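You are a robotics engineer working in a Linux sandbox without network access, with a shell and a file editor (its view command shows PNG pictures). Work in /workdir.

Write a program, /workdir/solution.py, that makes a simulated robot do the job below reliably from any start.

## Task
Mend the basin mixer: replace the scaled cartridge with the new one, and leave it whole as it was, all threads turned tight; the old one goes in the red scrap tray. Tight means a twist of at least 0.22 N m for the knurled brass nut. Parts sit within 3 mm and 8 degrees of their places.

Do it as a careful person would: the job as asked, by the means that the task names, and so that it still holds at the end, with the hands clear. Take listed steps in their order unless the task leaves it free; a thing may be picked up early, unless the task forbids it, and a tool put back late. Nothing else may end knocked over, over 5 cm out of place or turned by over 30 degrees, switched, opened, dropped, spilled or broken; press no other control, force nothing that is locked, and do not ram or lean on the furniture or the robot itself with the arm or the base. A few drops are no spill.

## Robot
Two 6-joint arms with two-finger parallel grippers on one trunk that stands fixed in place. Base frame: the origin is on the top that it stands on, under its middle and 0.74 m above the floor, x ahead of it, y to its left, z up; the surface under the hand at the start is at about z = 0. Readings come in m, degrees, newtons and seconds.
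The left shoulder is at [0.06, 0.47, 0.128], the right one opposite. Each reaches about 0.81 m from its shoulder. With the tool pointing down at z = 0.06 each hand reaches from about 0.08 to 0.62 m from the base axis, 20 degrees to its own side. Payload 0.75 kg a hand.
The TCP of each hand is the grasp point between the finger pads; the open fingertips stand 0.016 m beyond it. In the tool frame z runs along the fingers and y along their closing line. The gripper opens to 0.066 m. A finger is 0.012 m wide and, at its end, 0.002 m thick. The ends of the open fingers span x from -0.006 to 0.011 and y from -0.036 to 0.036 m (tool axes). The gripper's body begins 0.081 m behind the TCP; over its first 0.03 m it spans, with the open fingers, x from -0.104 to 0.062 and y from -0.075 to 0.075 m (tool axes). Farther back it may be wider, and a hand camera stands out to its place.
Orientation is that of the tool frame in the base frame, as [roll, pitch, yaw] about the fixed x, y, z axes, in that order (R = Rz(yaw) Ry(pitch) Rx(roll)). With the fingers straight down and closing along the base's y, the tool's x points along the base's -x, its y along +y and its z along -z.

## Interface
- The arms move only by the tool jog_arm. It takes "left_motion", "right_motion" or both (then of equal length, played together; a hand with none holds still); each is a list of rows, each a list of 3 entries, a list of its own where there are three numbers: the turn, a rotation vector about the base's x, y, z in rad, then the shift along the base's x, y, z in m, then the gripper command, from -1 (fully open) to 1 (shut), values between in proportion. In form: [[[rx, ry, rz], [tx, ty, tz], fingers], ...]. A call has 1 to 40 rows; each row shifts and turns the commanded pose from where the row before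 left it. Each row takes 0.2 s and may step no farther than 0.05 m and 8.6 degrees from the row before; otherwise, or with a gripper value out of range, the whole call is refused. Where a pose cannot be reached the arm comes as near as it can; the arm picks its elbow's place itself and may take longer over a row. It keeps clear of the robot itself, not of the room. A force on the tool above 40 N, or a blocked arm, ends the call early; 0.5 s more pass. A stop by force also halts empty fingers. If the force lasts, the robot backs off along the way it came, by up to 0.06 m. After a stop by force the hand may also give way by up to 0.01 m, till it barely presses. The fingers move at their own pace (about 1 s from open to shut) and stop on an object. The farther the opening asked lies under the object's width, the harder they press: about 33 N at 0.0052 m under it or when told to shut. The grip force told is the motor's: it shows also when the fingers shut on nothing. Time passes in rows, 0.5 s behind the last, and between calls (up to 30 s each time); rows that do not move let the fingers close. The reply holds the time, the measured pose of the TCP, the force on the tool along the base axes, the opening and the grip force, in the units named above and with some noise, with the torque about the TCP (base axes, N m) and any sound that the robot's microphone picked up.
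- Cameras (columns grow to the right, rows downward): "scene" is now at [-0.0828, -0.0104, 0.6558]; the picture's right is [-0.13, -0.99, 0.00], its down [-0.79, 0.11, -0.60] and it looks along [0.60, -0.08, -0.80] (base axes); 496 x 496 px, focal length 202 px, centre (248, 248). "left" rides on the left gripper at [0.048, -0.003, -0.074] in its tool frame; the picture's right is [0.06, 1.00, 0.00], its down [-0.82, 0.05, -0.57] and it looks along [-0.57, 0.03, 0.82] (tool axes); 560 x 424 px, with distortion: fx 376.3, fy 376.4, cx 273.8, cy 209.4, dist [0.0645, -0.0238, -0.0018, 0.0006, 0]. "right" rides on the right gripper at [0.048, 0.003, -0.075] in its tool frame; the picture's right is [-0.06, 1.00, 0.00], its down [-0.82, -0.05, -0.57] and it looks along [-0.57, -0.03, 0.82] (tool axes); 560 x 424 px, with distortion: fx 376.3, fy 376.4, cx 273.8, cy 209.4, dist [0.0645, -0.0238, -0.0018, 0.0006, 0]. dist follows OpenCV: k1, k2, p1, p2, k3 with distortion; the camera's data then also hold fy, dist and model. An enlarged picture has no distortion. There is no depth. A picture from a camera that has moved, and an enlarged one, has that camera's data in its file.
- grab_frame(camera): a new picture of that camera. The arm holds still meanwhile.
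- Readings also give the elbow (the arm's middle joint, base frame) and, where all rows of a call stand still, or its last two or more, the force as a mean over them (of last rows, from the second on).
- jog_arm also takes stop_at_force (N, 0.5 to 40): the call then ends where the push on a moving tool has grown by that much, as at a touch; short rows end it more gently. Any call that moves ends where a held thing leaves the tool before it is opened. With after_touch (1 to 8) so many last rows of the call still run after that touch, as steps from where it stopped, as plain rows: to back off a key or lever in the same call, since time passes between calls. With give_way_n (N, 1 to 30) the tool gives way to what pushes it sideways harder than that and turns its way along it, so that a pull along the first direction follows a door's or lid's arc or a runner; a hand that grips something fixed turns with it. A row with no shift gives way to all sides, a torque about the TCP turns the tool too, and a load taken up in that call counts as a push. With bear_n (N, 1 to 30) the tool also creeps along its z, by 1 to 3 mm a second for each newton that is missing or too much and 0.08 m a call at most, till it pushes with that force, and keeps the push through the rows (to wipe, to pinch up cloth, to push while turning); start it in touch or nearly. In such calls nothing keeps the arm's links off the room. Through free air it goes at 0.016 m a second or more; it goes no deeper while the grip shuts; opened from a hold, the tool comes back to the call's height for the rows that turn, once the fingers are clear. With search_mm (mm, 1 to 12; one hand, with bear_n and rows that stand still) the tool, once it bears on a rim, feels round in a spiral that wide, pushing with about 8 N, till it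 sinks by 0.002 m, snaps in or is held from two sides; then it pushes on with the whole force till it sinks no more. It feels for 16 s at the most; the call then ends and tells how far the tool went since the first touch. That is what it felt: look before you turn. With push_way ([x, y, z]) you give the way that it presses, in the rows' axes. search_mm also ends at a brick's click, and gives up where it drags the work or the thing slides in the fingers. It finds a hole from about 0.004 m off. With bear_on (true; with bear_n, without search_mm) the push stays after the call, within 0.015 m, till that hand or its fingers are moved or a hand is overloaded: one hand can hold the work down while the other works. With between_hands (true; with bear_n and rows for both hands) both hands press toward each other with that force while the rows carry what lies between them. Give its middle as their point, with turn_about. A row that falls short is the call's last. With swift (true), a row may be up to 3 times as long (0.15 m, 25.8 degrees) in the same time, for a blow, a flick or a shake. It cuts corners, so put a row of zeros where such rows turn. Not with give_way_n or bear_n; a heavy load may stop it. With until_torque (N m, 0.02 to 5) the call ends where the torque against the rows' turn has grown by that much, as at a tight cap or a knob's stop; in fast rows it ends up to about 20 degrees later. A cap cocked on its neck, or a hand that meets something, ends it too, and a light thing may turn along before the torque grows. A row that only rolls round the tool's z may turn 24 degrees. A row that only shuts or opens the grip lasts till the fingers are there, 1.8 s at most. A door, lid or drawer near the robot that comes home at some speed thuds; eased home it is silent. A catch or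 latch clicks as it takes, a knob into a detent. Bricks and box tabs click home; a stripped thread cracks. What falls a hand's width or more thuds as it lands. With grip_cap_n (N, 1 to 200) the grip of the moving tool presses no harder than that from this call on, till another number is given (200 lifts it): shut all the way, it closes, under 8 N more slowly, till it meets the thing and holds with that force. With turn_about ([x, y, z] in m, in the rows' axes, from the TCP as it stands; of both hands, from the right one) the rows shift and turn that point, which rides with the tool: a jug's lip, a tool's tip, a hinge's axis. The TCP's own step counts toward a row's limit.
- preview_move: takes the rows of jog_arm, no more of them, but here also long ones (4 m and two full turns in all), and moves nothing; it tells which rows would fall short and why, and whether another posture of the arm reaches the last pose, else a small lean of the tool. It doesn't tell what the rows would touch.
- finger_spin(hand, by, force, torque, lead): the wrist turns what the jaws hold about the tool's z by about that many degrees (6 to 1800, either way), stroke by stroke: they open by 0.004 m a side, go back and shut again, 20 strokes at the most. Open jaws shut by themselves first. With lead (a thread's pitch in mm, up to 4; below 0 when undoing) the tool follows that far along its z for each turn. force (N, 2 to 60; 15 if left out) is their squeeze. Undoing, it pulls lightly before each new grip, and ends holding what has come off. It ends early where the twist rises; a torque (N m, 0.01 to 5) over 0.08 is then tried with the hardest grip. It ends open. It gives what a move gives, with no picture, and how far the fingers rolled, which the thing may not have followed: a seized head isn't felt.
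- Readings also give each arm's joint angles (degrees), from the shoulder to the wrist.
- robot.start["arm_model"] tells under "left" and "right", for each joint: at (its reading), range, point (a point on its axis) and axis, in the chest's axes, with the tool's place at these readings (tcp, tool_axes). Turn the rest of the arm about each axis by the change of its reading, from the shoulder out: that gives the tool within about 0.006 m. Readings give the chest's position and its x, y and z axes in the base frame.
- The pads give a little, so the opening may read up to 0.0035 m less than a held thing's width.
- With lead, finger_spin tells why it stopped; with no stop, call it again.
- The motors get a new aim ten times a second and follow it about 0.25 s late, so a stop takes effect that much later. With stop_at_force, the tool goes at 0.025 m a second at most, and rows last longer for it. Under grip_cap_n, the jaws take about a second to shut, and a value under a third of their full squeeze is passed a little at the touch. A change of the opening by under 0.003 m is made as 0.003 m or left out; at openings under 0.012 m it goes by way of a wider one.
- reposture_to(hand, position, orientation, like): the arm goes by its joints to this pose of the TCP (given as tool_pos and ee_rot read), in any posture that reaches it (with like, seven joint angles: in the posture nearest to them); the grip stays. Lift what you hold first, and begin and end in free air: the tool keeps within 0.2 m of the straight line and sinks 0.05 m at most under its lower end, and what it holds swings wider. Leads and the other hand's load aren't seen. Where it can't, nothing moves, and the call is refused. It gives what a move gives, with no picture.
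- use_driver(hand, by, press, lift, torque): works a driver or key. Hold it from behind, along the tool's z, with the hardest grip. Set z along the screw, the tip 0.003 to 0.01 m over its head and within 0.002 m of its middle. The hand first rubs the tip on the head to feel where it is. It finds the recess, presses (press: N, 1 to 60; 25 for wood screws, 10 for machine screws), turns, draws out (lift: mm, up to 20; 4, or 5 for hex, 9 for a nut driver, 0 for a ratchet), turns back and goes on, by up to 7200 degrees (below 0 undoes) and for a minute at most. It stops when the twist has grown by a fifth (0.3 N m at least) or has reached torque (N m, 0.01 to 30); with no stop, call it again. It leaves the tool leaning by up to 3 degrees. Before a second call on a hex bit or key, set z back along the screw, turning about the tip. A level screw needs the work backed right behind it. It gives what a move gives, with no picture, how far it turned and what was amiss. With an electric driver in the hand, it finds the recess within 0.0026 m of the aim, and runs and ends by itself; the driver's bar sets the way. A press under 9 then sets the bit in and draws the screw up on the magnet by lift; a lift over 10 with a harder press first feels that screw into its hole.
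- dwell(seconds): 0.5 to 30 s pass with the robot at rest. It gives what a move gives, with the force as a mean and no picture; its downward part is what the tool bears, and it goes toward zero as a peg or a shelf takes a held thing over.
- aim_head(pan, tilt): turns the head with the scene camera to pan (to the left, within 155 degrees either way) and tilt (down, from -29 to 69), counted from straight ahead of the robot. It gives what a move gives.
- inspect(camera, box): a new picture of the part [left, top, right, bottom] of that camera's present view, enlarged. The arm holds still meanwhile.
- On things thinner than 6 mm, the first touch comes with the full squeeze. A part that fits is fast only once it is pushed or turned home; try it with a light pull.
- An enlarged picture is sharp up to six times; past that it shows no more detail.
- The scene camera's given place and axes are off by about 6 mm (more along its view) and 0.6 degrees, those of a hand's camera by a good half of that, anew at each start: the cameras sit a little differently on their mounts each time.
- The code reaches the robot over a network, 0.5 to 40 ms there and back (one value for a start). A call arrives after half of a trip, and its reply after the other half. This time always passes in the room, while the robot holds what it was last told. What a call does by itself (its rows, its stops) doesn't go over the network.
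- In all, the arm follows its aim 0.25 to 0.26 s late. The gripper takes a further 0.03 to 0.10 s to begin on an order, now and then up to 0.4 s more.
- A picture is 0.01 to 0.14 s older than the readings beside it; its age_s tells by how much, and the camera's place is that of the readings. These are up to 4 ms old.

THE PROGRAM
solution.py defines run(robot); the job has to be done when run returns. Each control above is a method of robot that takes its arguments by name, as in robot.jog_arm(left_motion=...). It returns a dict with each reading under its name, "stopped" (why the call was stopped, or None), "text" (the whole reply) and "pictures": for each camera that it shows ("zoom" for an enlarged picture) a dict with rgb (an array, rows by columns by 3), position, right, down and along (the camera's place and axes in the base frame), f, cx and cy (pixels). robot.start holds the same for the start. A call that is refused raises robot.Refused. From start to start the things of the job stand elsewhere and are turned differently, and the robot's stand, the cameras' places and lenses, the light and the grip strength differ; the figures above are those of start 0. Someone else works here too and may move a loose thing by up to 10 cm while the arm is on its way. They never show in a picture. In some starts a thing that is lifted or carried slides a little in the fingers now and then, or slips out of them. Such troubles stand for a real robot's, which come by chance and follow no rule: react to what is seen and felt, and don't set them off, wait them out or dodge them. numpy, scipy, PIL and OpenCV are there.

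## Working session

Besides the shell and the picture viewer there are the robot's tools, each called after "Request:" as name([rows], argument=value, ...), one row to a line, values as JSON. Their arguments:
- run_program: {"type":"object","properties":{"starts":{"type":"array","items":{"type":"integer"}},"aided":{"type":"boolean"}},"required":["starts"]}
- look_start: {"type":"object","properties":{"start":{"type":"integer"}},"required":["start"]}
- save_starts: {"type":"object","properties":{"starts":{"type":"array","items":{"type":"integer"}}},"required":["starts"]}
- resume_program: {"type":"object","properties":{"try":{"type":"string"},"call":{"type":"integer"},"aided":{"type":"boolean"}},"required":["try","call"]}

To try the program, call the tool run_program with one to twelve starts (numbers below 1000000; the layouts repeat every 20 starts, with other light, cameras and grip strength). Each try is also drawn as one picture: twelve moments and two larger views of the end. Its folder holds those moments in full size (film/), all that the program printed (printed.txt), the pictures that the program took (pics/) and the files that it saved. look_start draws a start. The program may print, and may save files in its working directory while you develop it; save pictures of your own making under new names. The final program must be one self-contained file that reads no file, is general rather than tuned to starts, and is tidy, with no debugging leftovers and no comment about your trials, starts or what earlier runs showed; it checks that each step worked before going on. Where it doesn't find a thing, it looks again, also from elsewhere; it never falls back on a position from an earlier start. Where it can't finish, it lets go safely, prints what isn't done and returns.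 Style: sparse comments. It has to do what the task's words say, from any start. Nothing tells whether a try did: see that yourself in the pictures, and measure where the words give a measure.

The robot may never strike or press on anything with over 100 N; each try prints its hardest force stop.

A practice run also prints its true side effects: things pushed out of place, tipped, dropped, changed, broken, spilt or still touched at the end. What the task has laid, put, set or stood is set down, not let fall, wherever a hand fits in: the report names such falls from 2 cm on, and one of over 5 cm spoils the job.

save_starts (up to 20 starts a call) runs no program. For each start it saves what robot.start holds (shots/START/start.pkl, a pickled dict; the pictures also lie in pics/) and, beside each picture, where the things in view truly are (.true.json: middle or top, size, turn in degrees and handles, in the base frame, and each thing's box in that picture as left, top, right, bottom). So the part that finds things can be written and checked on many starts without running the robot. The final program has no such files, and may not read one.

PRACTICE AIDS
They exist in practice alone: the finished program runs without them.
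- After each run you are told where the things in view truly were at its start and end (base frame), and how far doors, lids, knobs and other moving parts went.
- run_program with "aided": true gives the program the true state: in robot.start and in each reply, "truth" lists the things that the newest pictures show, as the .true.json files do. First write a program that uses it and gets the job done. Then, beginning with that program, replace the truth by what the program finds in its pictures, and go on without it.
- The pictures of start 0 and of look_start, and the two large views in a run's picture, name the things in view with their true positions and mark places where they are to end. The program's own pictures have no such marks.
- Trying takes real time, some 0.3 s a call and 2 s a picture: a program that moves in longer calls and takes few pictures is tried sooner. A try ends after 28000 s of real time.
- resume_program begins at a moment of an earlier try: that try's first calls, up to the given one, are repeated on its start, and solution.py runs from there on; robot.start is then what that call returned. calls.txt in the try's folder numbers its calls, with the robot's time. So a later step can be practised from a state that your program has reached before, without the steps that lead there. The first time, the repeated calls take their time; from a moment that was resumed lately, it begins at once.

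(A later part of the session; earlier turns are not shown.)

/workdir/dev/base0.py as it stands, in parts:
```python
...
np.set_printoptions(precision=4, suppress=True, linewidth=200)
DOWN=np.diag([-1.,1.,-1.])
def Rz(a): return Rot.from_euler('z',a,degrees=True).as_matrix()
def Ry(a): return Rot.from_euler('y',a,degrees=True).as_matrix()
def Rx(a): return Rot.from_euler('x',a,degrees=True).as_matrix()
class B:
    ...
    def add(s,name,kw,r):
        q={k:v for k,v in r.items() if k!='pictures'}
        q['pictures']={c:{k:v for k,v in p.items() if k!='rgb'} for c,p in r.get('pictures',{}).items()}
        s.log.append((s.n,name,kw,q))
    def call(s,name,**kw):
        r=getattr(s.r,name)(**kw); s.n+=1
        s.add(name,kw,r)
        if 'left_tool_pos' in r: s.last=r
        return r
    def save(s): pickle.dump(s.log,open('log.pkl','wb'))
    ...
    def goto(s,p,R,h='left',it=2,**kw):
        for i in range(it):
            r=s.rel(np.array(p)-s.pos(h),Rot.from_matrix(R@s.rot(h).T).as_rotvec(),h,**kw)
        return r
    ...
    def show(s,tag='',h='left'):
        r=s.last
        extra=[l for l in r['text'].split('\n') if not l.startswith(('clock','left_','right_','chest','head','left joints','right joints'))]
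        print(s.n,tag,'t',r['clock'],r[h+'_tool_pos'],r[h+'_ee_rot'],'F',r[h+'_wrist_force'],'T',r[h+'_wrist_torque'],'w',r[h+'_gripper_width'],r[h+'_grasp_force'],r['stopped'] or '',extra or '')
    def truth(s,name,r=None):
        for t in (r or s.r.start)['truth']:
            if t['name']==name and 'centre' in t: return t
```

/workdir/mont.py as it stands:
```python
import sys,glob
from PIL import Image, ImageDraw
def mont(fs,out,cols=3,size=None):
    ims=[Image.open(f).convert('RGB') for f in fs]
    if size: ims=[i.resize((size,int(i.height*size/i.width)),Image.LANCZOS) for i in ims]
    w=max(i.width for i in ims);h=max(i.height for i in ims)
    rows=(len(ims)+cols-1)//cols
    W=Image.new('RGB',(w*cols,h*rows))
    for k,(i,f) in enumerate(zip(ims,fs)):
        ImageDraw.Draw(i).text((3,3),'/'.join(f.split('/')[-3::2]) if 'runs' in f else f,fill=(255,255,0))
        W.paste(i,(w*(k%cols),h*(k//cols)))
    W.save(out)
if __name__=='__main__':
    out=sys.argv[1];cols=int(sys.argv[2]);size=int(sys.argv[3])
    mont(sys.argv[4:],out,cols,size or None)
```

```bash
cd /workdir; head -40 runs/004_start0/printed.txt | cut -c1-110; ls runs/004_start0 runs/004_start0/pics; python3 mont.py pics/m1.png 3 0 runs/004_start0/pics/0[5-9]*.png
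```

```text
0 start t 0.0 [0.288, 0.2046, 0.3028] [179.4, -0.6, 179.8] F [0.0, 0.0, 0.4] T [0.04, 0.01, -0.01] w 0.0659 0.
1 zero t 0.8 [0.288, 0.2046, 0.3029] [179.4, -0.7, 179.8] F [-1.9, 1.4, -1.8] T [-0.04, -0.09, 0.02] w 0.0659 
2 zero t 1.5 [0.288, 0.2046, 0.3029] [179.4, -0.7, 179.8] F [-1.9, 1.6, -2.2] T [-0.07, -0.09, -0.02] w 0.0659
3 zero t 2.2 [0.288, 0.2046, 0.3029] [179.4, -0.7, 179.8] F [-1.1, 1.7, -0.9] T [-0.05, -0.07, 0.03] w 0.0659 
4 goto t 3.7 [0.3025, 0.1029, 0.2387] [179.5, -0.2, 179.8] F [-3.9, 3.4, -2.4] T [0.07, 0.09, -0.02] w 0.0659 
5 zero t 4.8 [0.3029, 0.1025, 0.2387] [179.5, -0.1, 179.8] F [-2.9, 4.7, -2.6] T [0.01, 0.11, -0.01] w 0.0659 
6 0 1 t 5.6 [0.3034, 0.102, 0.2386] [179.5, -0.1, 179.8] F [-3.5, 3.9, -2.9] T [0.06, 0.07, -0.01] w 0.0659 0.
7 0 1 t 6.3 [0.3038, 0.1011, 0.2391] [179.7, 0.0, 179.8] F [-3.4, 4.5, -2.7] T [-0.07, 0.02, 0.01] w 0.0659 0.
8 0 1 t 7.0 [0.3046, 0.1016, 0.239] [179.7, 0.0, 179.9] F [-2.5, 3.6, -1.9] T [-0.01, 0.06, 0.0] w 0.0659 0.0 
9 0 1 t 7.7 [0.3055, 0.1017, 0.2389] [179.7, 0.0, -180.0] F [-3.4, 3.8, -2.4] T [-0.05, 0.0, 0.0] w 0.0659 0.1
10 0 1 t 8.6 [0.3071, 0.1011, 0.2387] [179.8, 0.0, -180.0] F [-2.7, 5.4, -3.9] T [-0.11, -0.02, 0.0] w 0.0659 
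11 0 1 t 9.4 [0.3086, 0.1011, 0.2386] [179.8, 0.0, -180.0] F [-2.3, 4.3, -3.1] T [-0.01, 0.04, -0.02] w 0.0659
12 0 -1 t 10.1 [0.3087, 0.1011, 0.2386] [179.8, 0.0, -180.0] F [-1.2, 1.3, -0.3] T [-0.02, 0.07, 0.02] w 0.065
13 0 -1 t 10.8 [0.3087, 0.1011, 0.2386] [179.8, 0.1, -180.0] F [0.3, -0.1, 1.4] T [0.03, 0.06, 0.02] w 0.0659 
14 0 -1 t 11.5 [0.3087, 0.1011, 0.2386] [179.8, 0.1, -180.0] F [-0.2, 1.0, 0.9] T [0.02, 0.06, 0.01] w 0.0659 
15 0 -1 t 12.2 [0.3083, 0.1008, 0.2386] [179.8, 0.1, 179.9] F [-0.4, 0.6, -0.3] T [-0.01, 0.05, -0.01] w 0.065
16 0 -1 t 13.0 [0.3069, 0.0999, 0.2383] [179.8, 0.0, 179.9] F [1.4, -2.4, 2.5] T [0.03, 0.08, 0.0] w 0.0659 0.
17 0 -1 t 13.7 [0.3062, 0.0999, 0.2372] [179.7, 0.0, 179.9] F [2.6, -3.5, 1.8] T [0.06, 0.12, -0.01] w 0.0659 
18 0 -1 t 14.4 [0.3056, 0.0993, 0.237] [179.7, 0.0, 179.9] F [2.5, -4.2, 2.6] T [0.04, 0.05, 0.0] w 0.0659 0.0
19 0 -1 t 15.1 [0.3038, 0.099, 0.2358] [179.5, -0.1, 179.8] F [2.4, -4.3, 2.1] T [0.05, 0.1, 0.01] w 0.0659 0.
20 0 1 t 15.8 [0.3038, 0.099, 0.2356] [179.5, -0.1, 179.8] F [1.4, -2.5, 1.4] T [0.03, 0.07, -0.01] w 0.0659 0
21 0 1 t 16.6 [0.3043, 0.0993, 0.2356] [179.5, -0.1, 179.9] F [1.9, -2.1, 0.8] T [0.05, 0.05, 0.0] w 0.0659 0.
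22 1 1 t 17.3 [0.305, 0.0997, 0.2357] [179.5, -0.1, -180.0] F [0.2, -1.3, -0.4] T [-0.01, 0.02, 0.02] w 0.0659
23 1 1 t 18.0 [0.3053, 0.1003, 0.235] [179.4, -0.2, -180.0] F [2.5, -5.1, 1.8] T [0.02, 0.05, -0.01] w 0.0659 
24 1 1 t 18.7 [0.3057, 0.101, 0.2337] [179.3, -0.2, 180.0] F [3.7, -5.1, 3.0] T [0.05, 0.08, 0.01] w 0.0659 0.
25 1 1 t 19.4 [0.3053, 0.1016, 0.2315] [179.0, -0.4, -180.0] F [4.0, -6.2, 2.2] T [0.08, 0.11, 0.01] w 0.0659 
26 1 1 t 20.1 [0.3055, 0.1027, 0.2315] [179.0, -0.4, -180.0] F [4.7, -6.6, 3.1] T [0.1, 0.09, 0.04] w 0.0659 0
27 1 1 t 20.9 [0.3053, 0.103, 0.2324] [179.1, -0.3, -180.0] F [4.2, -5.7, 2.7] T [0.01, 0.03, -0.01] w 0.0659 
28 1 -1 t 21.6 [0.3051, 0.1034, 0.2323] [179.1, -0.4, -180.0] F [2.5, -4.2, 2.0] T [0.01, 0.07, -0.01] w 0.065
29 1 -1 t 22.3 [0.3051, 0.1035, 0.2324] [179.1, -0.4, -180.0] F [2.1, -3.7, 1.7] T [0.0, 0.05, 0.0] w 0.0659 0
30 1 -1 t 23.0 [0.305, 0.1033, 0.2325] [179.1, -0.3, 180.0] F [-1.0, -0.2, -1.8] T [-0.08, -0.04, -0.01] w 0.0
31 1 -1 t 23.8 [0.3047, 0.1033, 0.2332] [179.2, -0.3, 179.9] F [-2.1, 1.5, -3.0] T [-0.11, -0.05, -0.03] w 0.0
32 1 -1 t 24.5 [0.3046, 0.1031, 0.2334] [179.2, -0.3, 179.9] F [-1.0, 2.4, -2.3] T [0.02, 0.01, -0.01] w 0.065
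33 1 -1 t 25.2 [0.3042, 0.1028, 0.2335] [179.2, -0.3, 179.9] F [-1.0, 3.1, -2.4] T [-0.07, -0.01, 0.01] w 0.06
34 1 -1 t 25.9 [0.3046, 0.1016, 0.2361] [179.6, 0.0, 179.9] F [-2.9, 4.4, -3.1] T [-0.08, -0.03, -0.02] w 0.06
35 1 -1 t 26.6 [0.3037, 0.1005, 0.2383] [179.7, 0.1, 179.9] F [-3.2, 4.5, -2.8] T [-0.09, -0.01, 0.01] w 0.065
36 1 1 t 27.4 [0.3039, 0.1001, 0.2381] [179.7, 0.1, 179.9] F [-1.5, 2.5, -1.0] T [-0.1, 0.01, 0.01] w 0.0659 0
37 1 1 t 28.1 [0.3039, 0.1001, 0.2381] [179.7, 0.1, 179.9] F [0.6, -0.2, 0.7] T [0.04, 0.07, 0.03] w 0.0659 0.
38 2 1 t 28.8 [0.304, 0.1002, 0.238] [179.7, 0.1, 179.9] F [-0.1, 1.5, -0.5] T [-0.07, -0.03, -0.01] w 0.0659 
39 2 1 t 29.5 [0.3037, 0.1006, 0.2381] [179.6, 0.0, 179.9] F [-1.5, 2.6, -1.9] T [-0.08, -0.04, -0.03] w 0.065
runs/004_start0:
calls.txt
film
film.png
log.pkl
pics
printed.txt
solution.py

runs/004_start0/pics:
000_left.json
000_left.png
000_right.json
000_right.png
000_scene.json
000_scene.png
064_left.json
064_left.png
065_zoom.json
065_zoom.png
068_zoom.json
068_zoom.png
072_zoom.json
072_zoom.png
078_zoom.json
078_zoom.png
080_zoom.json
080_zoom.png
```

View /workdir/pics/m1.png

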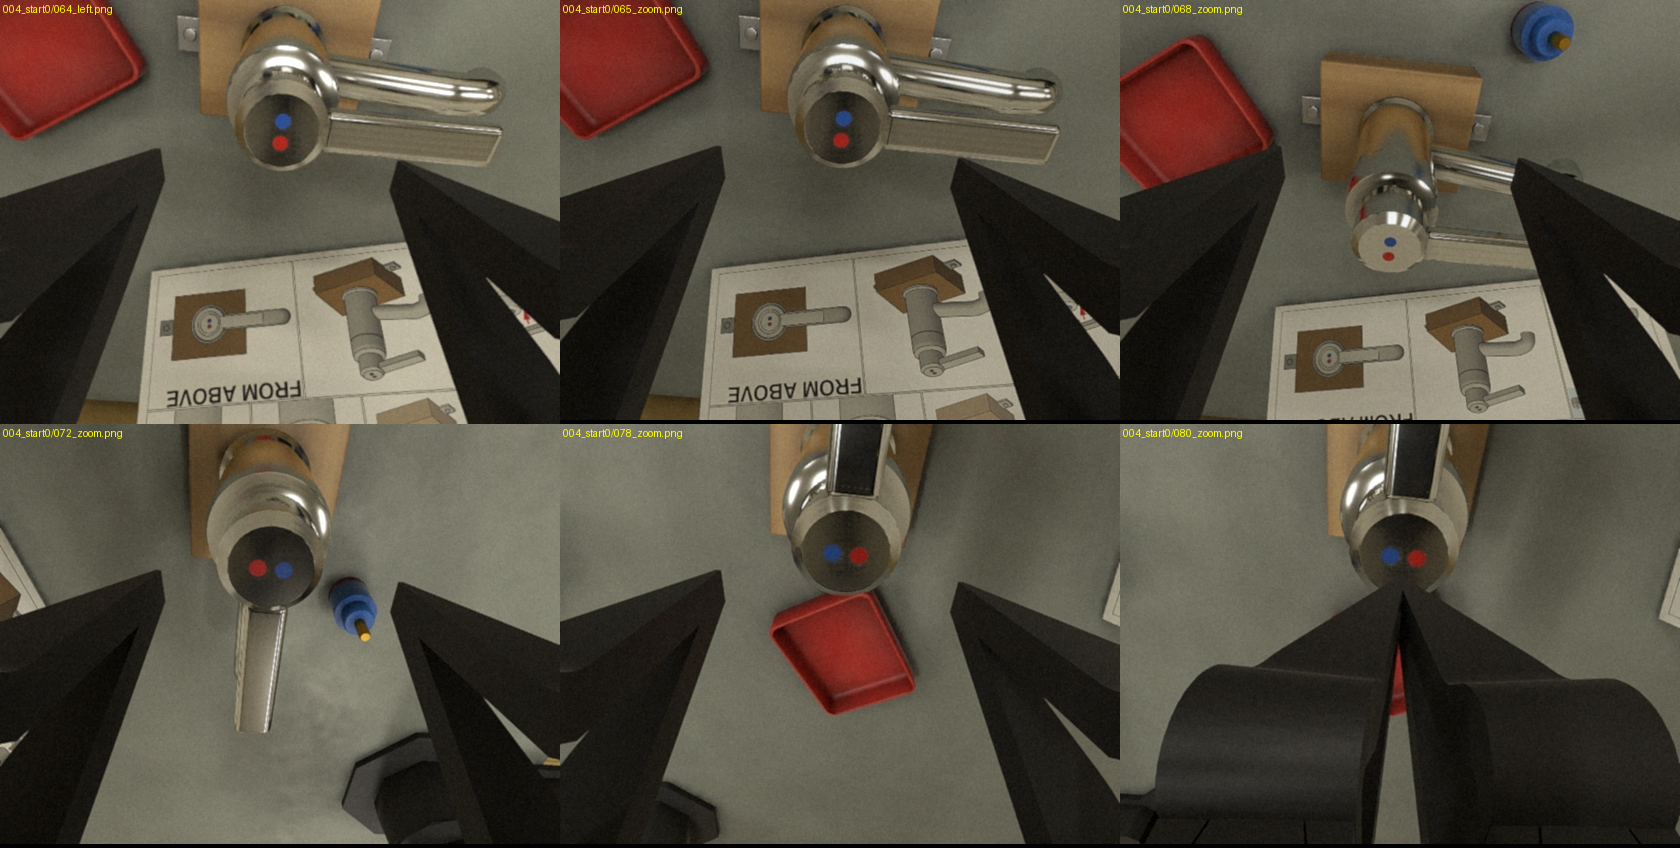

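```bash
cd /workdir; sed -i "s/q\['pictures'\]={c:{k:v for k,v in p.items() if k!='rgb'} for c,p in r.get('pictures',{}).items()}/q['pictures']=r.get('pictures',{})/" dev/base0.py
cat > dev/e2.py <<'EOF'
def zoom_at(b,cam,P,half,ref):
    p=ref
    d=np.array(P)-p['position']; u=p['cx']+p['f']*(d@p['right'])/(d@p['along']); v=p['cy']+p['f']*(d@p['down'])/(d@p['along'])
    return b.call('inspect',camera=cam,box=[int(u-half),int(v-half),int(u+half),int(v+half)])
def run(robot):
    b=B(robot)
    m=np.array(b.truth('chrome cover')['centre']); m[2]=0
    zoom_at(b,'scene',m+[0,0.02,0.08],41,robot.start['pictures']['scene'])
    for (d,yaw,pitch,roll) in [([-0.06,0,0.24],0,0,0),([-0.06,0,0.20],0,0,0),([-0.08,0,0.16],0,0,0),([-0.08,0,0.12],0,0,0),([-0.08,0,0.2],0,0,0),([-0.06,0,0.24],0,0,0),
           ([-0.06,0.06,0.24],0,0,0),([-0.06,0,0.24],0,0,0),([-0.06,-0.06,0.24],0,0,0),([-0.06,0,0.24],0,0,0),([-0.06,0,0.30],0,0,0),([-0.03,0,0.24],0,10,0),([0,0,0.24],0,20,0),([-0.1,0,0.24],0,-10,0),
           ([-0.06,-0.03,0.24],0,0,15),([-0.06,0.03,0.24],0,0,-15),
           ([-0.06,0,0.24],45,0,0),([-0.06,0,0.24],90,0,0),([-0.06,0,0.24],45,0,0),([-0.06,0,0.24],0,0,0),([-0.06,0,0.24],-45,0,0),([-0.06,0,0.24],-90,0,0),([-0.06,0,0.24],-135,0,0),([-0.06,0,0.24],-179,0,0)]:
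        b.goto(m+Rz(yaw)@np.array(d),Rz(yaw)@Ry(pitch)@Rx(roll)@DOWN); b.show('goto')
        b.call('inspect',camera='left',box=[80,0,480,300])
    b.save()
EOF
cat dev/base0.py dev/e2.py > solution.py
```

```text
(no output)
```

Request:
run_program(starts=[0,1,9], aided=true)

```text
start 0: the program ran to its end; ended at 52 s after 73 calls; force stops 0; side effects: none; picture: runs/005_start0/film.png
truly, at the start (base frame, m): new cartridge middle [0.222, 0.197, 0.035], turned 33.0 degrees; chrome cover middle [0.305, 0.1, 0.138], turned -90.0 degrees; mixer lever middle [0.305, 0.135, 0.167], turned -90.0 degrees; red scrap tray top [0.325, -0.084, 0.004], turned 122.0 degrees; mixer leaflet middle [0.592, 0.207, 0.133], turned -75.0 degrees; red scrap tray middle [0.325, -0.084, 0.014], turned 122.0 degrees
truly, at the end (base frame, m): new cartridge middle [0.222, 0.197, 0.035], turned 33.0 degrees; chrome cover middle [0.305, 0.1, 0.138], turned -90.0 degrees; mixer lever middle [0.305, 0.135, 0.167], turned -90.0 degrees; red scrap tray top [0.325, -0.084, 0.004], turned 122.0 degrees; mixer leaflet middle [0.592, 0.207, 0.133], turned -75.0 degrees; red scrap tray middle [0.325, -0.084, 0.014], turned 122.0 degrees
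.4, 0.9] T [0.06, 0.09, -0.01] w 0.0659 0.0  
12 goto t 7.5 [0.224, 0.1005, 0.1202] [-179.8, 0.2, 180.0] F [0.0, -0.9, 0.1] T [0.07, 0.01, -0.04] w 0.0659 0.1  
15 goto t 9.6 [0.2258, 0.0993, 0.1995] [179.8, -0.1, -179.9] F [0.0, -0.2, -3.4] T [-0.1, -0.06, 0.03] w 0.0659 0.0  
18 goto t 11.2 [0.2456, 0.0997, 0.241] [-179.7, -0.1, 179.9] F [-1.4, 4.4, -3.4] T [-0.03, -0.01, -0.02] w 0.0659 0.0  
21 goto t 13.1 [0.2453, 0.1601, 0.2398] [-179.9, 0.0, 179.6] F [2.7, -4.9, 2.0] T [0.09, 0.07, 0.01] w 0.0659 0.1  
24 goto t 14.9 [0.2454, 0.0997, 0.2397] [180.0, 0.2, -180.0] F [-1.9, 5.3, -2.6] T [-0.14, 0.0, -0.04] w 0.0659 0.1  
27 goto t 16.9 [0.2458, 0.0379, 0.2397] [179.9, -0.2, -179.8] F [-0.3, -0.1, -2.0] T [-0.08, -0.08, 0.04] w 0.0659 0.0  
30 goto t 18.8 [0.2446, 0.1005, 0.2381] [179.8, -0.2, -180.0] F [2.4, -4.7, 1.9] T [0.09, 0.1, -0.02] w 0.0659 0.1  
33 goto t 20.6 [0.2456, 0.1002, 0.3037] [-179.5, 0.3, 179.9] F [0.0, 1.4, 0.7] T [0.07, 0.11, 0.0] w 0.0659 0.0  
36 goto t 22.5 [0.2744, 0.0997, 0.2397] [-179.9, -10.1, -179.9] F [-0.4, -1.4, 2.4] T [0.09, 0.0, 0.01] w 0.0659 0.0  
39 goto t 24.1 [0.3052, 0.0983, 0.241] [-179.9, -20.3, 179.8] F [-4.9, 5.8, -2.8] T [-0.08, -0.05, -0.02] w 0.0659 0.1  
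42 goto t 26.5 [0.2066, 0.1005, 0.2398] [179.8, 10.4, -179.4] F [2.0, -4.9, 2.1] T [0.02, 0.09, 0.01] w 0.0659 0.1  
45 goto t 28.4 [0.244, 0.0688, 0.2403] [165.0, -0.2, 179.7] F [-2.5, 6.7, -3.7] T [-0.07, -0.09, 0.03] w 0.0659 0.1  
48 goto t 30.6 [0.2445, 0.1315, 0.2393] [-165.0, -0.2, -179.9] F [2.6, -3.6, 2.0] T [0.1, 0.02, 0.0] w 0.0659 0.1  
51 goto t 33.5 [0.2619, 0.0582, 0.241] [180.0, 0.2, -135.1] F [-2.1, 5.3, -2.8] T [0.04, -0.05, 0.01] w 0.0659 0.1  
54 goto t 36.2 [0.3061, 0.0378, 0.2365] [-179.8, 0.2, -89.9] F [2.1, -5.9, 3.8] T [0.11, 0.02, 0.04] w 0.0659 0.1  
57 goto t 38.9 [0.2619, 0.0578, 0.2397] [179.6, -0.4, -135.2] F [3.5, -6.8, 3.2] T [0.12, 0.11, 0.02] w 0.0659 0.1  
60 goto t 41.6 [0.2444, 0.1012, 0.2401] [179.9, -0.1, 179.7] F [3.0, -5.4, 2.5] T [0.05, 0.09, 0.01] w 0.0659 0.0  
63 goto t 44.2 [0.263, 0.1426, 0.2404] [-179.5, -0.4, 135.1] F [2.7, -4.7, 3.4] T [0.05, 0.11, 0.0] w 0.0659 0.0  
66 goto t 46.9 [0.3046, 0.1588, 0.24] [-179.7, 0.3, 89.7] F [-2.9, 4.8, -2.6] T [-0.1, 0.0, -0.02] w 0.0659 0.0  
69 goto t 49.8 [0.349, 0.1412, 0.2402] [179.9, 0.2, 45.1] F [2.5, -2.8, 2.0] T [0.1, 0.06, 0.04] w 0.0659 0.1  
72 goto t 52.3 [0.3654, 0.1011, 0.2399] [-180.0, 0.2, 0.8] F [-4.1, 5.2, -2.7] T [-0.06, 0.04, -0.05] w 0.0659 0.0

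start 1: the program ran to its end; ended at 51 s after 73 calls; force stops 0; side effects: none; picture: runs/005_start1/film.png
truly, at the start (base frame, m): new cartridge middle [0.224, -0.046, 0.035], turned -108.0 degrees; chrome cover middle [0.255, 0.1, 0.138], turned -90.0 degrees; mixer lever middle [0.255, 0.135, 0.167], turned -90.0 degrees; red scrap tray top [0.317, -0.141, 0.004], turned 6.0 degrees; mixer leaflet middle [0.595, 0.071, 0.133], turned -72.0 degrees; red scrap tray middle [0.317, -0.141, 0.014], turned 6.0 degrees
truly, at the end (base frame, m): new cartridge middle [0.224, -0.046, 0.035], turned -108.0 degrees; chrome cover middle [0.255, 0.1, 0.138], turned -90.0 degrees; mixer lever middle [0.255, 0.135, 0.167], turned -90.0 degrees; red scrap tray top [0.317, -0.141, 0.004], turned 6.0 degrees; mixer leaflet middle [0.595, 0.071, 0.133], turned -72.0 degrees; red scrap tray middle [0.317, -0.141, 0.014], turned 6.0 degrees
, -0.05, -0.04] w 0.0659 0.1  
12 goto t 7.3 [0.1737, 0.1001, 0.1192] [-179.9, 0.0, -179.9] F [0.3, -0.2, 1.4] T [0.02, 0.01, 0.04] w 0.0659 0.1  
15 goto t 9.3 [0.1757, 0.0995, 0.2002] [179.7, 0.1, 179.8] F [-0.8, -0.9, -2.5] T [-0.1, -0.05, 0.01] w 0.0659 0.1  
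18 goto t 11.1 [0.1952, 0.1011, 0.2425] [-179.8, 0.0, 179.7] F [-1.5, 3.6, -2.8] T [-0.09, -0.05, 0.05] w 0.0659 0.0  
21 goto t 12.9 [0.195, 0.1599, 0.2394] [179.6, -0.2, 179.8] F [2.4, -5.2, 1.1] T [0.08, 0.07, 0.02] w 0.0659 0.0  
24 goto t 14.7 [0.1955, 0.0998, 0.2409] [-179.8, 0.0, -179.8] F [-1.9, 4.0, -1.9] T [-0.1, -0.1, 0.01] w 0.0659 0.1  
27 goto t 16.6 [0.1947, 0.0381, 0.2399] [180.0, 0.1, 179.9] F [0.7, -2.8, 2.2] T [0.14, 0.0, 0.04] w 0.0659 0.0  
30 goto t 18.4 [0.1956, 0.1003, 0.2374] [179.7, -0.1, -180.0] F [1.4, -3.2, -0.5] T [-0.07, -0.03, 0.01] w 0.0659 0.0  
33 goto t 20.2 [0.195, 0.0999, 0.3009] [-179.9, 0.0, 180.0] F [-2.2, 3.7, -2.4] T [-0.06, -0.03, -0.01] w 0.0659 0.0  
36 goto t 22.2 [0.2244, 0.099, 0.2384] [180.0, -10.3, 179.9] F [-0.8, 1.0, 0.2] T [-0.04, -0.04, 0.0] w 0.0659 0.1  
39 goto t 23.8 [0.2547, 0.0989, 0.2383] [-180.0, -20.6, 179.9] F [-3.7, 4.1, -2.8] T [-0.09, -0.06, 0.04] w 0.0659 0.1  
42 goto t 26.0 [0.1566, 0.1004, 0.24] [179.9, 10.3, -180.0] F [0.8, -5.1, 1.7] T [0.02, 0.03, 0.03] w 0.0659 0.1  
45 goto t 27.8 [0.195, 0.0698, 0.2398] [165.2, -0.5, -179.8] F [-1.0, 6.6, -4.0] T [-0.1, -0.05, 0.0] w 0.0659 0.2  
48 goto t 30.0 [0.1951, 0.1301, 0.2396] [-164.9, -0.3, 179.7] F [1.1, -4.2, 2.6] T [0.2, 0.03, -0.04] w 0.0659 0.2  
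51 goto t 32.7 [0.2114, 0.057, 0.2401] [-179.8, 0.3, -134.7] F [-2.1, 5.8, -2.6] T [-0.07, -0.08, -0.01] w 0.0659 0.1  
54 goto t 35.3 [0.2557, 0.0397, 0.2401] [-180.0, 0.6, -89.9] F [-3.4, 6.7, -3.8] T [-0.13, -0.08, 0.03] w 0.0659 0.0  
57 goto t 37.9 [0.2116, 0.0573, 0.2412] [-180.0, -0.2, -135.4] F [2.4, -6.1, 3.0] T [0.13, 0.06, -0.01] w 0.0659 0.2  
60 goto t 40.3 [0.1965, 0.101, 0.2403] [179.9, -0.2, -180.0] F [2.3, -5.9, 2.2] T [0.12, 0.04, -0.02] w 0.0659 0.1  
63 goto t 42.9 [0.2135, 0.1437, 0.2402] [-179.7, -0.1, 134.9] F [2.3, -4.4, 2.9] T [0.08, 0.08, 0.01] w 0.0659 0.0  
66 goto t 45.5 [0.2562, 0.1611, 0.2396] [-179.7, 0.1, 89.8] F [-1.0, 3.9, -2.7] T [-0.07, -0.01, 0.04] w 0.0659 0.1  
69 goto t 48.3 [0.2975, 0.1411, 0.2398] [-179.9, 0.2, 44.9] F [-0.1, -0.2, 1.5] T [0.07, 0.08, 0.01] w 0.0659 0.0  
72 goto t 50.7 [0.3153, 0.1011, 0.2403] [-179.9, 0.1, 0.7] F [-3.6, 5.0, -3.1] T [-0.15, -0.07, -0.01] w 0.0659 0.0

start 9: the program ran to its end; ended at 51 s after 73 calls; force stops 0; side effects: none; picture: runs/005_start9/film.png
truly, at the start (base frame, m): new cartridge middle [0.148, 0.006, 0.035], turned -120.0 degrees; chrome cover middle [0.255, 0.1, 0.138], turned -90.0 degrees; mixer lever middle [0.255, 0.134, 0.167], turned -90.0 degrees; red scrap tray top [0.292, -0.121, 0.004], turned -65.0 degrees; red scrap tray middle [0.292, -0.121, 0.014], turned -65.0 degrees; mixer leaflet middle [0.528, -0.01, 0.133], turned -89.0 degrees
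truly, at the end (base frame, m): new cartridge middle [0.148, 0.006, 0.035], turned -120.0 degrees; chrome cover middle [0.255, 0.1, 0.138], turned -90.0 degrees; mixer lever middle [0.255, 0.134, 0.167], turned -90.0 degrees; red scrap tray top [0.292, -0.121, 0.004], turned -65.0 degrees; mixer leaflet middle [0.528, -0.01, 0.133], turned -89.0 degrees; red scrap tray middle [0.292, -0.121, 0.014], turned -65.0 degrees
0, -0.8] T [0.04, 0.08, -0.02] w 0.0659 0.0  
12 goto t 7.4 [0.1746, 0.1, 0.1199] [-179.8, 0.2, 179.8] F [0.0, 0.1, 1.6] T [0.12, 0.07, 0.0] w 0.0659 0.0  
15 goto t 9.7 [0.1747, 0.0991, 0.1989] [179.6, -0.1, 179.8] F [-0.3, -0.9, -2.3] T [-0.08, -0.11, -0.03] w 0.0659 0.0  
18 goto t 11.3 [0.1946, 0.1008, 0.2438] [-179.6, -0.1, -179.8] F [-1.2, 3.7, -0.6] T [-0.14, -0.06, 0.01] w 0.0659 0.0  
21 goto t 13.2 [0.1962, 0.1607, 0.2395] [179.8, 0.0, 179.5] F [1.1, -4.2, 1.8] T [0.11, 0.0, 0.0] w 0.0659 0.1  
24 goto t 15.0 [0.1953, 0.0998, 0.24] [180.0, -0.1, -179.9] F [-0.3, 3.8, -2.1] T [-0.12, -0.03, 0.0] w 0.0659 0.0  
27 goto t 17.0 [0.1951, 0.0391, 0.24] [179.9, -0.1, -179.9] F [-0.4, 4.4, -2.3] T [-0.11, -0.05, 0.01] w 0.0659 0.0  
30 goto t 18.8 [0.1948, 0.1003, 0.2402] [-180.0, 0.3, -180.0] F [1.7, -4.8, 2.9] T [0.11, 0.09, 0.01] w 0.0659 0.0  
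33 goto t 20.7 [0.1948, 0.1, 0.3002] [179.9, -0.2, 179.9] F [-1.6, 3.5, -1.8] T [-0.06, -0.07, 0.03] w 0.0659 0.1  
36 goto t 22.5 [0.2248, 0.0995, 0.24] [-179.9, -10.3, 180.0] F [1.3, -0.7, 2.6] T [0.12, 0.01, -0.03] w 0.0659 0.0  
39 goto t 24.1 [0.2555, 0.0996, 0.2409] [-179.9, -20.5, 179.8] F [-3.3, 4.6, -3.1] T [-0.12, -0.11, 0.05] w 0.0659 0.0  
42 goto t 26.4 [0.1558, 0.1003, 0.2399] [179.7, 10.5, -180.0] F [0.7, -4.1, 1.2] T [0.11, 0.05, -0.01] w 0.0659 0.0  
45 goto t 28.2 [0.194, 0.0694, 0.2403] [164.9, -0.3, 179.9] F [-2.0, 6.1, -3.0] T [-0.11, -0.1, -0.02] w 0.0659 0.1  
48 goto t 30.5 [0.1954, 0.1292, 0.2388] [-165.1, -0.1, 179.8] F [1.8, -4.2, 1.1] T [0.07, 0.0, 0.01] w 0.0659 0.0  
51 goto t 33.1 [0.2105, 0.0579, 0.2404] [-179.8, 0.3, -135.2] F [-1.5, 3.8, -0.6] T [0.12, 0.04, 0.08] w 0.0659 0.0  
54 goto t 35.8 [0.255, 0.0396, 0.2393] [-179.8, 0.4, -90.0] F [-3.2, 5.6, -3.5] T [-0.11, -0.12, 0.0] w 0.0659 0.0  
57 goto t 38.6 [0.2135, 0.0579, 0.2407] [179.8, -0.5, -134.8] F [1.7, -6.0, 2.0] T [0.08, 0.08, -0.02] w 0.0659 0.0  
60 goto t 41.3 [0.1956, 0.1014, 0.2406] [-180.0, -0.5, 179.5] F [2.2, -5.8, 1.0] T [0.08, 0.1, 0.01] w 0.0659 0.0  
63 goto t 43.7 [0.2135, 0.1432, 0.2396] [-179.5, 0.2, 135.2] F [2.9, -4.2, 0.8] T [0.11, 0.08, 0.01] w 0.0659 0.1  
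66 goto t 46.4 [0.2544, 0.1617, 0.2402] [-179.7, -0.1, 89.6] F [-1.8, 1.9, -1.5] T [0.07, 0.11, 0.01] w 0.0659 0.1  
69 goto t 48.8 [0.2994, 0.1421, 0.2401] [-179.7, 0.2, 44.9] F [-0.9, 2.4, -1.4] T [-0.15, -0.04, 0.01] w 0.0659 0.0  
72 goto t 51.3 [0.3154, 0.1012, 0.2403] [179.7, 0.0, 1.0] F [-0.8, 2.1, 0.4] T [0.11, 0.1, 0.02] w 0.0659 0.1
```

```bash
cd /workdir; python3 - <<'EOF'
import re
s=open('dev/base0.py').read()
s=s.replace("DOWN=np.diag","import builtins\ndef print(*a):\n    with open('out.txt','a') as f: builtins.print(*a,file=f)\nDOWN=np.diag",1)
open('dev/base0.py','w').write(s)
EOF
f=($(ls runs/005_start0/pics/*zoom.png)); python3 mont.py pics/m1.png 3 0 ${f[0]} ${f[1]} ${f[3]} ${f[4]} ${f[18]} ${f[24]}
```

```text
(no output)
```

View /workdir/pics/m1.png

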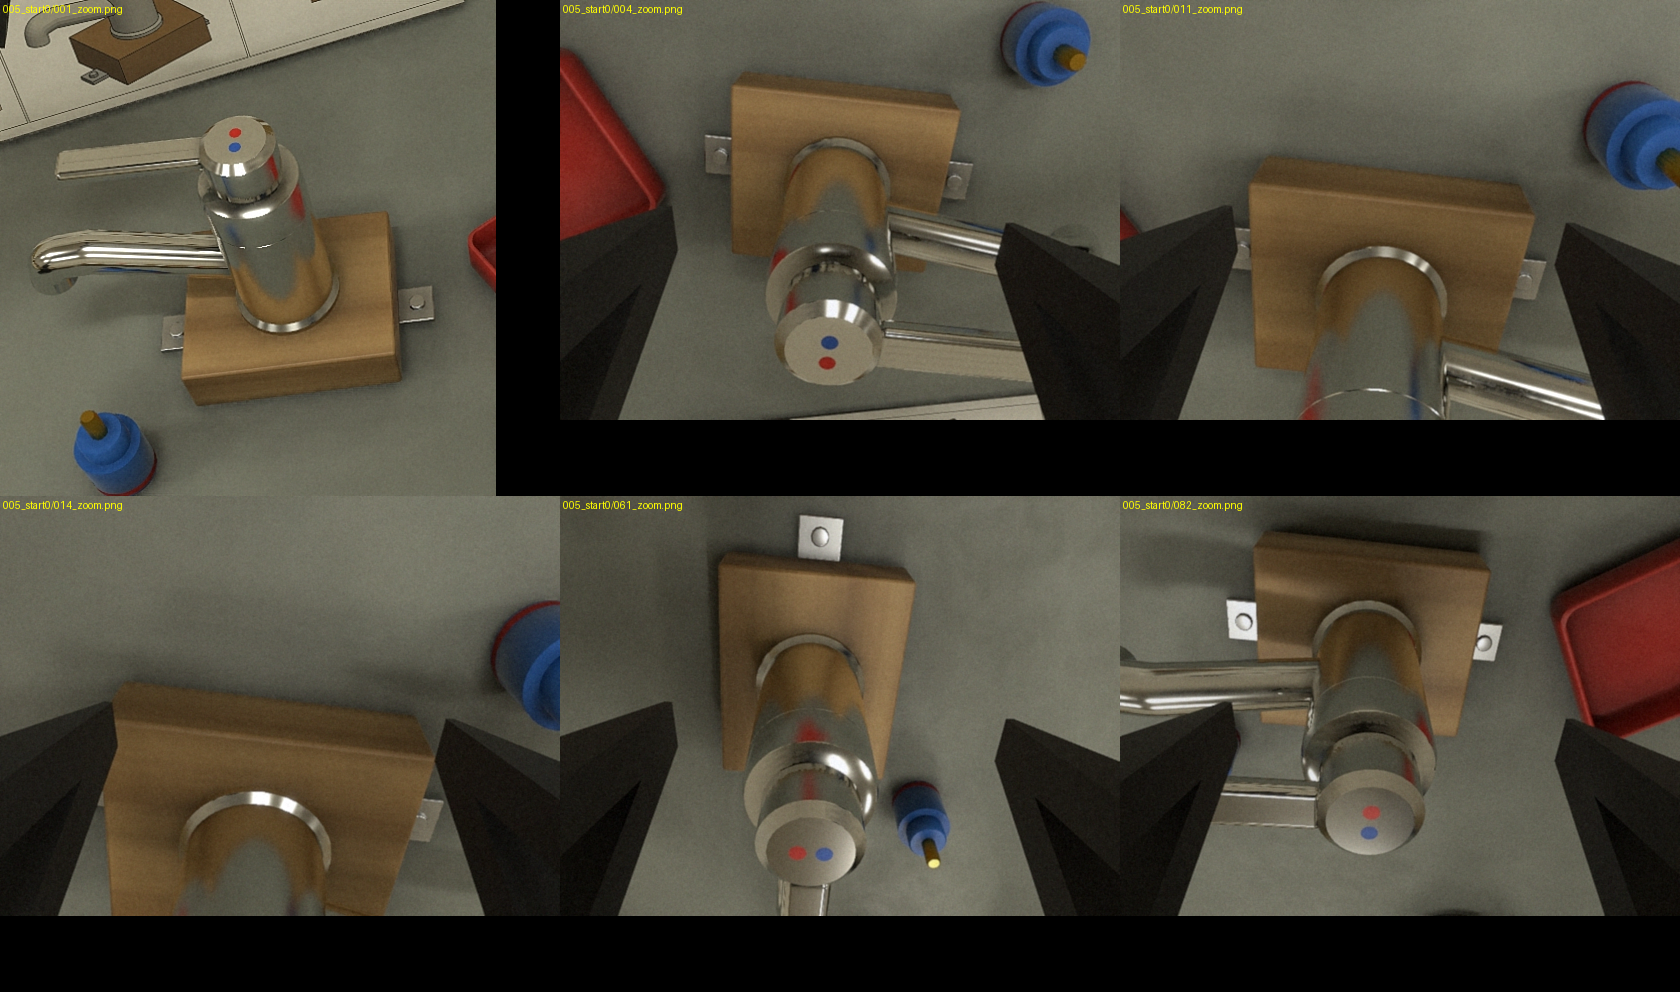

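```bash
cd /workdir; cat > dev/a1.py <<'EOF'
import pickle,numpy as np,cv2
np.set_printoptions(precision=4, suppress=True, linewidth=200)
L=pickle.load(open('runs/005_start0/log.pkl','rb'))
p=L[1][3]['pictures']['zoom']
def ray(p,u,v): return p['along']+p['right']*(u-p['cx'])/p['f']+p['down']*(v-p['cy'])/p['f']
def hit(p,u,v,z):
    d=ray(p,u,v); return p['position']+d*(z-p['position'][2])/d[2]
for z in (0.03,0.035,0.04):
    print(z,[hit(p,*uv,z) for uv in [(388,211),(397,351),(182,378)]])
print([hit(p,*uv,0) for uv in [(401,380),(199,405)]])
print([hit(p,*uv,0.18) for uv in [(235,132.5),(234.5,147)]])
print([hit(p,*uv,0.003) for uv in [(417,301),(176,328),(432,286),(434,318)]])
for e in L[2:12]:
    if e[1]=='inspect':
        p=e[3]['pictures']['zoom']; print({k:v for k,v in p.items() if k!='rgb'})
EOF
python3 dev/a1.py
```

```text
0.03 [array([0.3576, 0.0472, 0.03  ]), array([0.2594, 0.0462, 0.03  ]), array([0.2586, 0.1673, 0.03  ])]
0.035 [array([0.3541, 0.0468, 0.035 ]), array([0.2567, 0.0457, 0.035 ]), array([0.2558, 0.1659, 0.035 ])]
0.04 [array([0.3505, 0.0463, 0.04  ]), array([0.254 , 0.0453, 0.04  ]), array([0.2531, 0.1644, 0.04  ])]
[array([0.2563, 0.0474, 0.    ]), array([0.256 , 0.1649, 0.    ])]
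[array([0.3094, 0.1066, 0.18  ]), array([0.3003, 0.1065, 0.18  ])]
[array([0.307 , 0.0348, 0.003 ]), array([0.3077, 0.1805, 0.003 ]), array([0.3164, 0.025 , 0.003 ]), array([0.2937, 0.0253, 0.003 ])]
{'position': array([0.1977, 0.0958, 0.3146]), 'right': array([-0.0614,  0.9981, -0.0039]), 'down': array([0.8138, 0.0523, 0.5788]), 'along': array([ 0.578 ,  0.0323, -0.8155]), 'f': 534.6, 'cx': 271.7, 'cy': 291.5, 'age_s': 0.034}
{'position': array([0.1994, 0.0961, 0.2724]), 'right': array([-0.0631,  0.998 ,  0.0004]), 'down': array([0.8166, 0.0515, 0.575 ]), 'along': array([ 0.5737,  0.0366, -0.8182]), 'f': 534.6, 'cx': 271.7, 'cy': 291.5, 'age_s': 0.034}
{'position': array([0.1771, 0.0968, 0.2346]), 'right': array([-0.0594,  0.9982, -0.0003]), 'down': array([0.8163, 0.0487, 0.5755]), 'along': array([ 0.5746,  0.0339, -0.8178]), 'f': 534.6, 'cx': 271.7, 'cy': 291.5, 'age_s': 0.025}
```

```bash
cd /workdir; cat > dev/vis0.py <<'EOF'
import pickle,numpy as np,cv2
from scipy.spatial.transform import Rotation as Rot
from scipy.optimize import least_squares
from scipy import ndimage as ndi
np.set_printoptions(precision=4, suppress=True, linewidth=200)
class View:
    def __init__(s,p):
        s.rgb=p['rgb']; s.f=p['f']; s.c=np.array([p['cx'],p['cy']])-0.5
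        u,_,vt=np.linalg.svd(np.c_[p['right'],p['down'],p['along']]); s.R0=u@vt; s.p0=np.array(p['position'])
        s.R=s.R0.copy(); s.p=s.p0.copy()
    def proj(s,P,R=None,p=None):
        R=s.R if R is None else R; p=s.p if p is None else p
        d=(np.asarray(P)-p)@R
        return s.c+s.f*d[...,:2]/d[...,2:]
    def ray(s,uv):
        uv=np.asarray(uv,float); d=np.concatenate([(uv-s.c)/s.f,np.ones(uv.shape[:-1]+(1,))],-1)@s.R.T
        return d/np.linalg.norm(d,axis=-1,keepdims=True)
    def hit(s,uv,z):
        d=s.ray(uv); return s.p+d*((z-s.p[2])/d[...,2:])
def balanced(rgb,blur=0.8):
    a=cv2.GaussianBlur(rgb.astype(np.float32),(0,0),blur)
    s=a[::3,::3].reshape(-1,3); s=s[s.mean(1)>45]
    sat=(s.max(1)-s.min(1))/s.max(1)
    s=s[sat<0.38]
    g=np.median(s/s.mean(1,keepdims=True),0)*np.median(s.mean(1))
    return a/g
def blob(mask,near,rad):
    n,lab,st,cen=cv2.connectedComponentsWithStats(mask.astype(np.uint8))
    return [(cen[i],st[i],lab==i) for i in range(1,n) if st[i,4]>12 and np.linalg.norm(cen[i]-near)<rad]
def dots(v,m):
    a=balanced(v.rgb); uv=v.proj(m+[0,0,.18]); sc=v.f/np.linalg.norm(m+[0,0,.18]-v.p)
    red=(a[...,0]-a[...,1])/a.sum(2); blue=(a[...,2]-a[...,0])/a.sum(2)
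    best=None
    for r in blob(red>0.13,uv,150):
        for b in blob(blue>0.12,uv,150):
            e=abs(np.log(np.linalg.norm(r[0]-b[0])/(0.009*sc)))+abs(np.log(r[1][4]/(np.pi*(.003*sc)**2)))+abs(np.log(b[1][4]/(np.pi*(.003*sc)**2)))
            if best is None or e<best[0]: best=(e,r,b)
    if best is None or best[0]>1.5: return None
    out=[]
    for ch,q in ((a[...,0]-a[...,1],best[1]),(a[...,2]-a[...,0],best[2])):
        reg=ndi.binary_dilation(q[2],iterations=2); ring=ndi.binary_dilation(reg,iterations=2)&~reg
        lo=np.median(ch[ring]);hi=np.median(ch[q[2]]); w=np.clip(((ch-lo)/(hi-lo)-.25)*2,0,1)*reg
        out.append(np.array(ndi.center_of_mass(w))[::-1])
    return np.array(out)
def seg_dist(o,d,a,b):
    t=np.linspace(0,1,20)[:,None]; Q=a+(b-a)*t-o
    return np.linalg.norm(np.cross(d[:,None],Q[None]),axis=2).min(1)
def block_samples(v,m,dims,n=24):
    hx,hy,h,r=dims; c=v.p-m
    front={(0,1):c[0]>hx,(0,-1):c[0]<-hx,(1,1):c[1]>hy,(1,-1):c[1]<-hy,(2,1):True,(2,-1):False}
    U=[];T=[]
    for (i,si),fa in front.items():
        for (j,sj),fb in front.items():
            if i<j and fa!=fb:
                k=3-i-j
                for t in np.linspace(-.9,.9,n if k<2 else 5):
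                    u=np.zeros(3);u[i]=si;u[j]=sj;u[k]=t;U.append(u);T.append(np.eye(3)[k])
    U=np.array(U);T=np.array(T)
    P=block_pts(U,m,dims); d=P-v.p; d/=np.linalg.norm(d,axis=1,keepdims=True)
    ok=(seg_dist(v.p,d,m+[0,0,.035],m+[0,0,.16])>.030)&(seg_dist(v.p,d,m+[0,0,.165],m+[0,0,.18])>.022)&(seg_dist(v.p,d,m+[0,0,.075],m+[0,.11,.1])>.018)&(seg_dist(v.p,d,m+[0,0,.168],m+[0,.088,.172])>.014)
    return U[ok],T[ok]
def block_pts(U,m,dims):
    hx,hy,h,r=dims
    return m+[0,0,h/2]+U*[hx-r,hy-r,h/2-r]
def block_pred(v,U,T,m,dims,R=None,p=None):
    p=v.p if p is None else p
    P=block_pts(U,m,dims); N=np.cross(P-p,T); N/=np.linalg.norm(N,axis=1,keepdims=True)
    N*=np.sign(((P-m-[0,0,dims[2]/2])*N).sum(1))[:,None]
    P=P+N*dims[3]
    uv=v.proj(P,R,p); t=v.proj(P+T*1e-3,R,p)-uv; n=np.c_[-t[:,1],t[:,0]]; n/=np.linalg.norm(n,axis=1,keepdims=True)
    n*=np.sign(((v.proj(P+N*1e-3,R,p)-uv)*n).sum(1))[:,None]
    return uv,n
def find_edges(a,uv,n,rng):
    w=5; s=np.arange(-rng-w,rng+w+1.)
    X=(uv[:,None]+n[:,None]*s[None,:,None]).astype(np.float32)
    prof=cv2.remap(a,X[...,0],X[...,1],cv2.INTER_LINEAR,borderValue=0)
    tot=prof.sum(2)+1e-3; ch=(prof[...,0]-prof[...,2]); nc=ch/tot
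    wood=(nc>0.09)&(prof[...,1]>0.55*prof[...,0])&(tot>0.9); grey=(abs(nc)<0.07)&(tot>1.1)
    out=np.full(len(uv),np.nan)
    for i in range(len(uv)):
        c=[k for k in range(w,len(s)-w) if wood[i,k-w:k-2].all() and grey[i,k+3:k+w+1].all()]
        if not c: continue
        k=min(c,key=lambda k:abs(s[k])); c=[q for q in c if abs(q-k)<6]
        k=max(c,key=lambda k:ch[i,k-1]-ch[i,k+1])
        hi=ch[i,k-4:k-2].mean(); lo=ch[i,k+3:k+5].mean()
        out[i]=s[k-2]-.5+np.clip((ch[i,k-2:k+3]-lo)/(hi-lo),-.1,1.1).sum()
    ok=np.isfinite(out)
    return uv+n*out[:,None],ok
def track(v,m,dims,use_dots=True):
    a=balanced(v.rgb); D=dots(v,m) if use_dots else None
    DP=m+np.array([[.0045,0,.1802],[-.0045,0,.1802]])
    for rng in (50,30,15,6,4):
        U,T=block_samples(v,m,dims); uv,n=block_pred(v,U,T,m,dims); E,ok=find_edges(a,uv,n,rng)
        U,T,E=U[ok],T[ok],E[ok]
        if len(U)<10: return None
        def res(x):
            R=Rot.from_rotvec(x[:3]).as_matrix()@v.R0;p=v.p0+x[3:]
            uv,n=block_pred(v,U,T,m,dims,R,p)
            r=[((E-uv)*n).sum(1),x[:3]/0.2,x[3:]/0.03]
            if D is not None: r.append(np.repeat((v.proj(DP,R,p)-D).ravel(),6))
            return np.concatenate(r)
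        x=least_squares(res,np.r_[Rot.from_matrix(v.R@v.R0.T).as_rotvec(),v.p-v.p0],loss='soft_l1',f_scale=max(.3,rng/15),x_scale=[.01]*3+[.002]*3).x
        v.R=Rot.from_rotvec(x[:3]).as_matrix()@v.R0;v.p=v.p0+x[3:]
    v.U,v.T,v.E,v.D=U,T,E,D
    return x,np.median(abs(res(x)[:len(U)])),len(U),D is not None
EOF
cat > dev/a2.py <<'EOF'
import sys; sys.path.insert(0,'dev')
from vis0 import *
dims=np.array([.048,.06,.035,.002])
V=[]
for st in (0,1,9):
    L=pickle.load(open(f'runs/005_start{st}/log.pkl','rb'))
    m=np.array([t for t in L[0][3]['truth'] if t['name']=='chrome cover'][0]['centre']);m[2]=0
    for k,e in enumerate(L):
        if e[1]=='inspect' and e[2]['camera']=='left':
            v=View(e[3]['pictures']['zoom']); v.m=m; v.st=st; v.read=L[k-1][3]
            r=track(v,m,dims)
            if r is None: print(st,k,'fail'); continue
            if r[3] and r[1]<1: V.append(v)
            if st==0: print(st,k,np.degrees(r[0][:3]).round(2),(r[0][3:]*1e3).round(1),round(r[1],2),r[2:])
from scipy.sparse import lil_matrix
def res(x):
    out=[]
    for i,v in enumerate(V):
        y=x[8+6*i:14+6*i]; R=Rot.from_rotvec(y[:3]).as_matrix()@v.R;p=v.p+y[3:]
        uv,n=block_pred(v,v.U,v.T,v.m,x[:4],R,p)
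        DP=v.m+np.array([[x[4]+x[5],x[6],.1802],[-x[4]+x[5],x[6],.1802]])
        out.append(np.r_[((v.E-uv)*n).sum(1)-x[7],np.repeat((v.proj(DP,R,p)-v.D).ravel(),6)])
    return out
x0=np.r_[dims,.0045,0,0,0,np.zeros(6*len(V))]
r=res(x0); S=lil_matrix((sum(map(len,r)),len(x0)));o=0
for i,q in enumerate(r): S[o:o+len(q),:8]=1;S[o:o+len(q),8+6*i:14+6*i]=1;o+=len(q)
s=least_squares(lambda x:np.concatenate(res(x)),x0,jac_sparsity=S,x_scale='jac',loss='soft_l1',f_scale=.3,max_nfev=60)
print(s.x[:8]*1e3,np.median(abs(s.fun)))
EOF
time python3 dev/a2.py
```

```text
0 4 [-1.57  1.58  2.18] [-9.9 -2.4  4.1] 0.11 (74, True)
0 7 [-0.54  1.9   2.7 ] [-7.4 -7.6  4.8] 0.15 (76, False)
0 10 [-1.02  2.28  2.95] [-6.7 -4.6  5.7] 0.17 (78, False)
0 13 [-1.5   1.99  3.25] [-7.3 -2.6  5.6] 0.09 (66, False)
0 16 [-0.87  2.46  2.6 ] [-5.5 -5.4  5.9] 0.15 (77, False)
0 19 [-1.57  1.55  2.23] [-9.8 -2.6  4.4] 0.11 (74, True)
0 22 [-1.41  1.48  2.39] [-10.3  -4.4   4.7] 0.07 (66, False)
0 25 [-1.57  1.52  2.22] [-10.3  -2.7   4.4] 0.11 (74, True)
0 28 [-1.53  1.5   1.94] [-9.6 -2.   5.1] 0.21 (77, True)
0 31 [-1.55  1.53  2.2 ] [-9.9 -2.6  4.4] 0.08 (74, True)
0 34 [-1.52  1.4   1.62] [-10.5  -2.2   4.2] 0.1 (75, True)
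0 37 [-1.53  1.31  2.23] [-8.4 -2.2  6.8] 0.15 (69, True)
0 40 [-1.41  0.81  2.05] [-7.6 -1.   8.7] 0.08 (55, True)
0 43 [-1.09  3.39  2.12] [-3.  -4.6  5.8] 0.17 (77, False)
0 46 [-1.45  1.15  1.72] [-8.3 -2.6  2.7] 0.16 (74, True)
0 49 [-1.69  1.72  2.54] [-10.4  -2.2   6.1] 0.08 (68, True)
0 52 [-1.96  1.82  1.81] [-3.8 -5.2  5.2] 0.53 (78, True)
0 55 [-4.82  1.95  1.74] [ 3.6 10.5 -0.1] 0.28 (67, True)
0 58 [-2.01  1.93  1.93] [-3.  -4.9  5.4] 0.48 (79, True)
0 61 [-1.58  1.58  2.23] [-9.6 -2.6  4.6] 0.11 (74, True)
0 64 [-1.54  1.22  2.35] [-10.8   2.8   2.3] 0.24 (66, True)
0 67 [0.74 1.26 2.17] [-4.6 -6.9 -5.4] 0.28 (61, True)
0 70 [-2.45  1.53  2.39] [ 2.1 11.5  0.6] 0.2 (26, True)
0 73 [-2.66  1.73  1.76] [8.6 7.  1.7] 0.16 (49, True)
[  50.4523   60.5318   36.4529    3.1746    4.5091    0.1566   -0.1389 -683.1254] 0.06139970150223917
real	0m17.481s
user	0m17.176s
sys	0m0.465s
```

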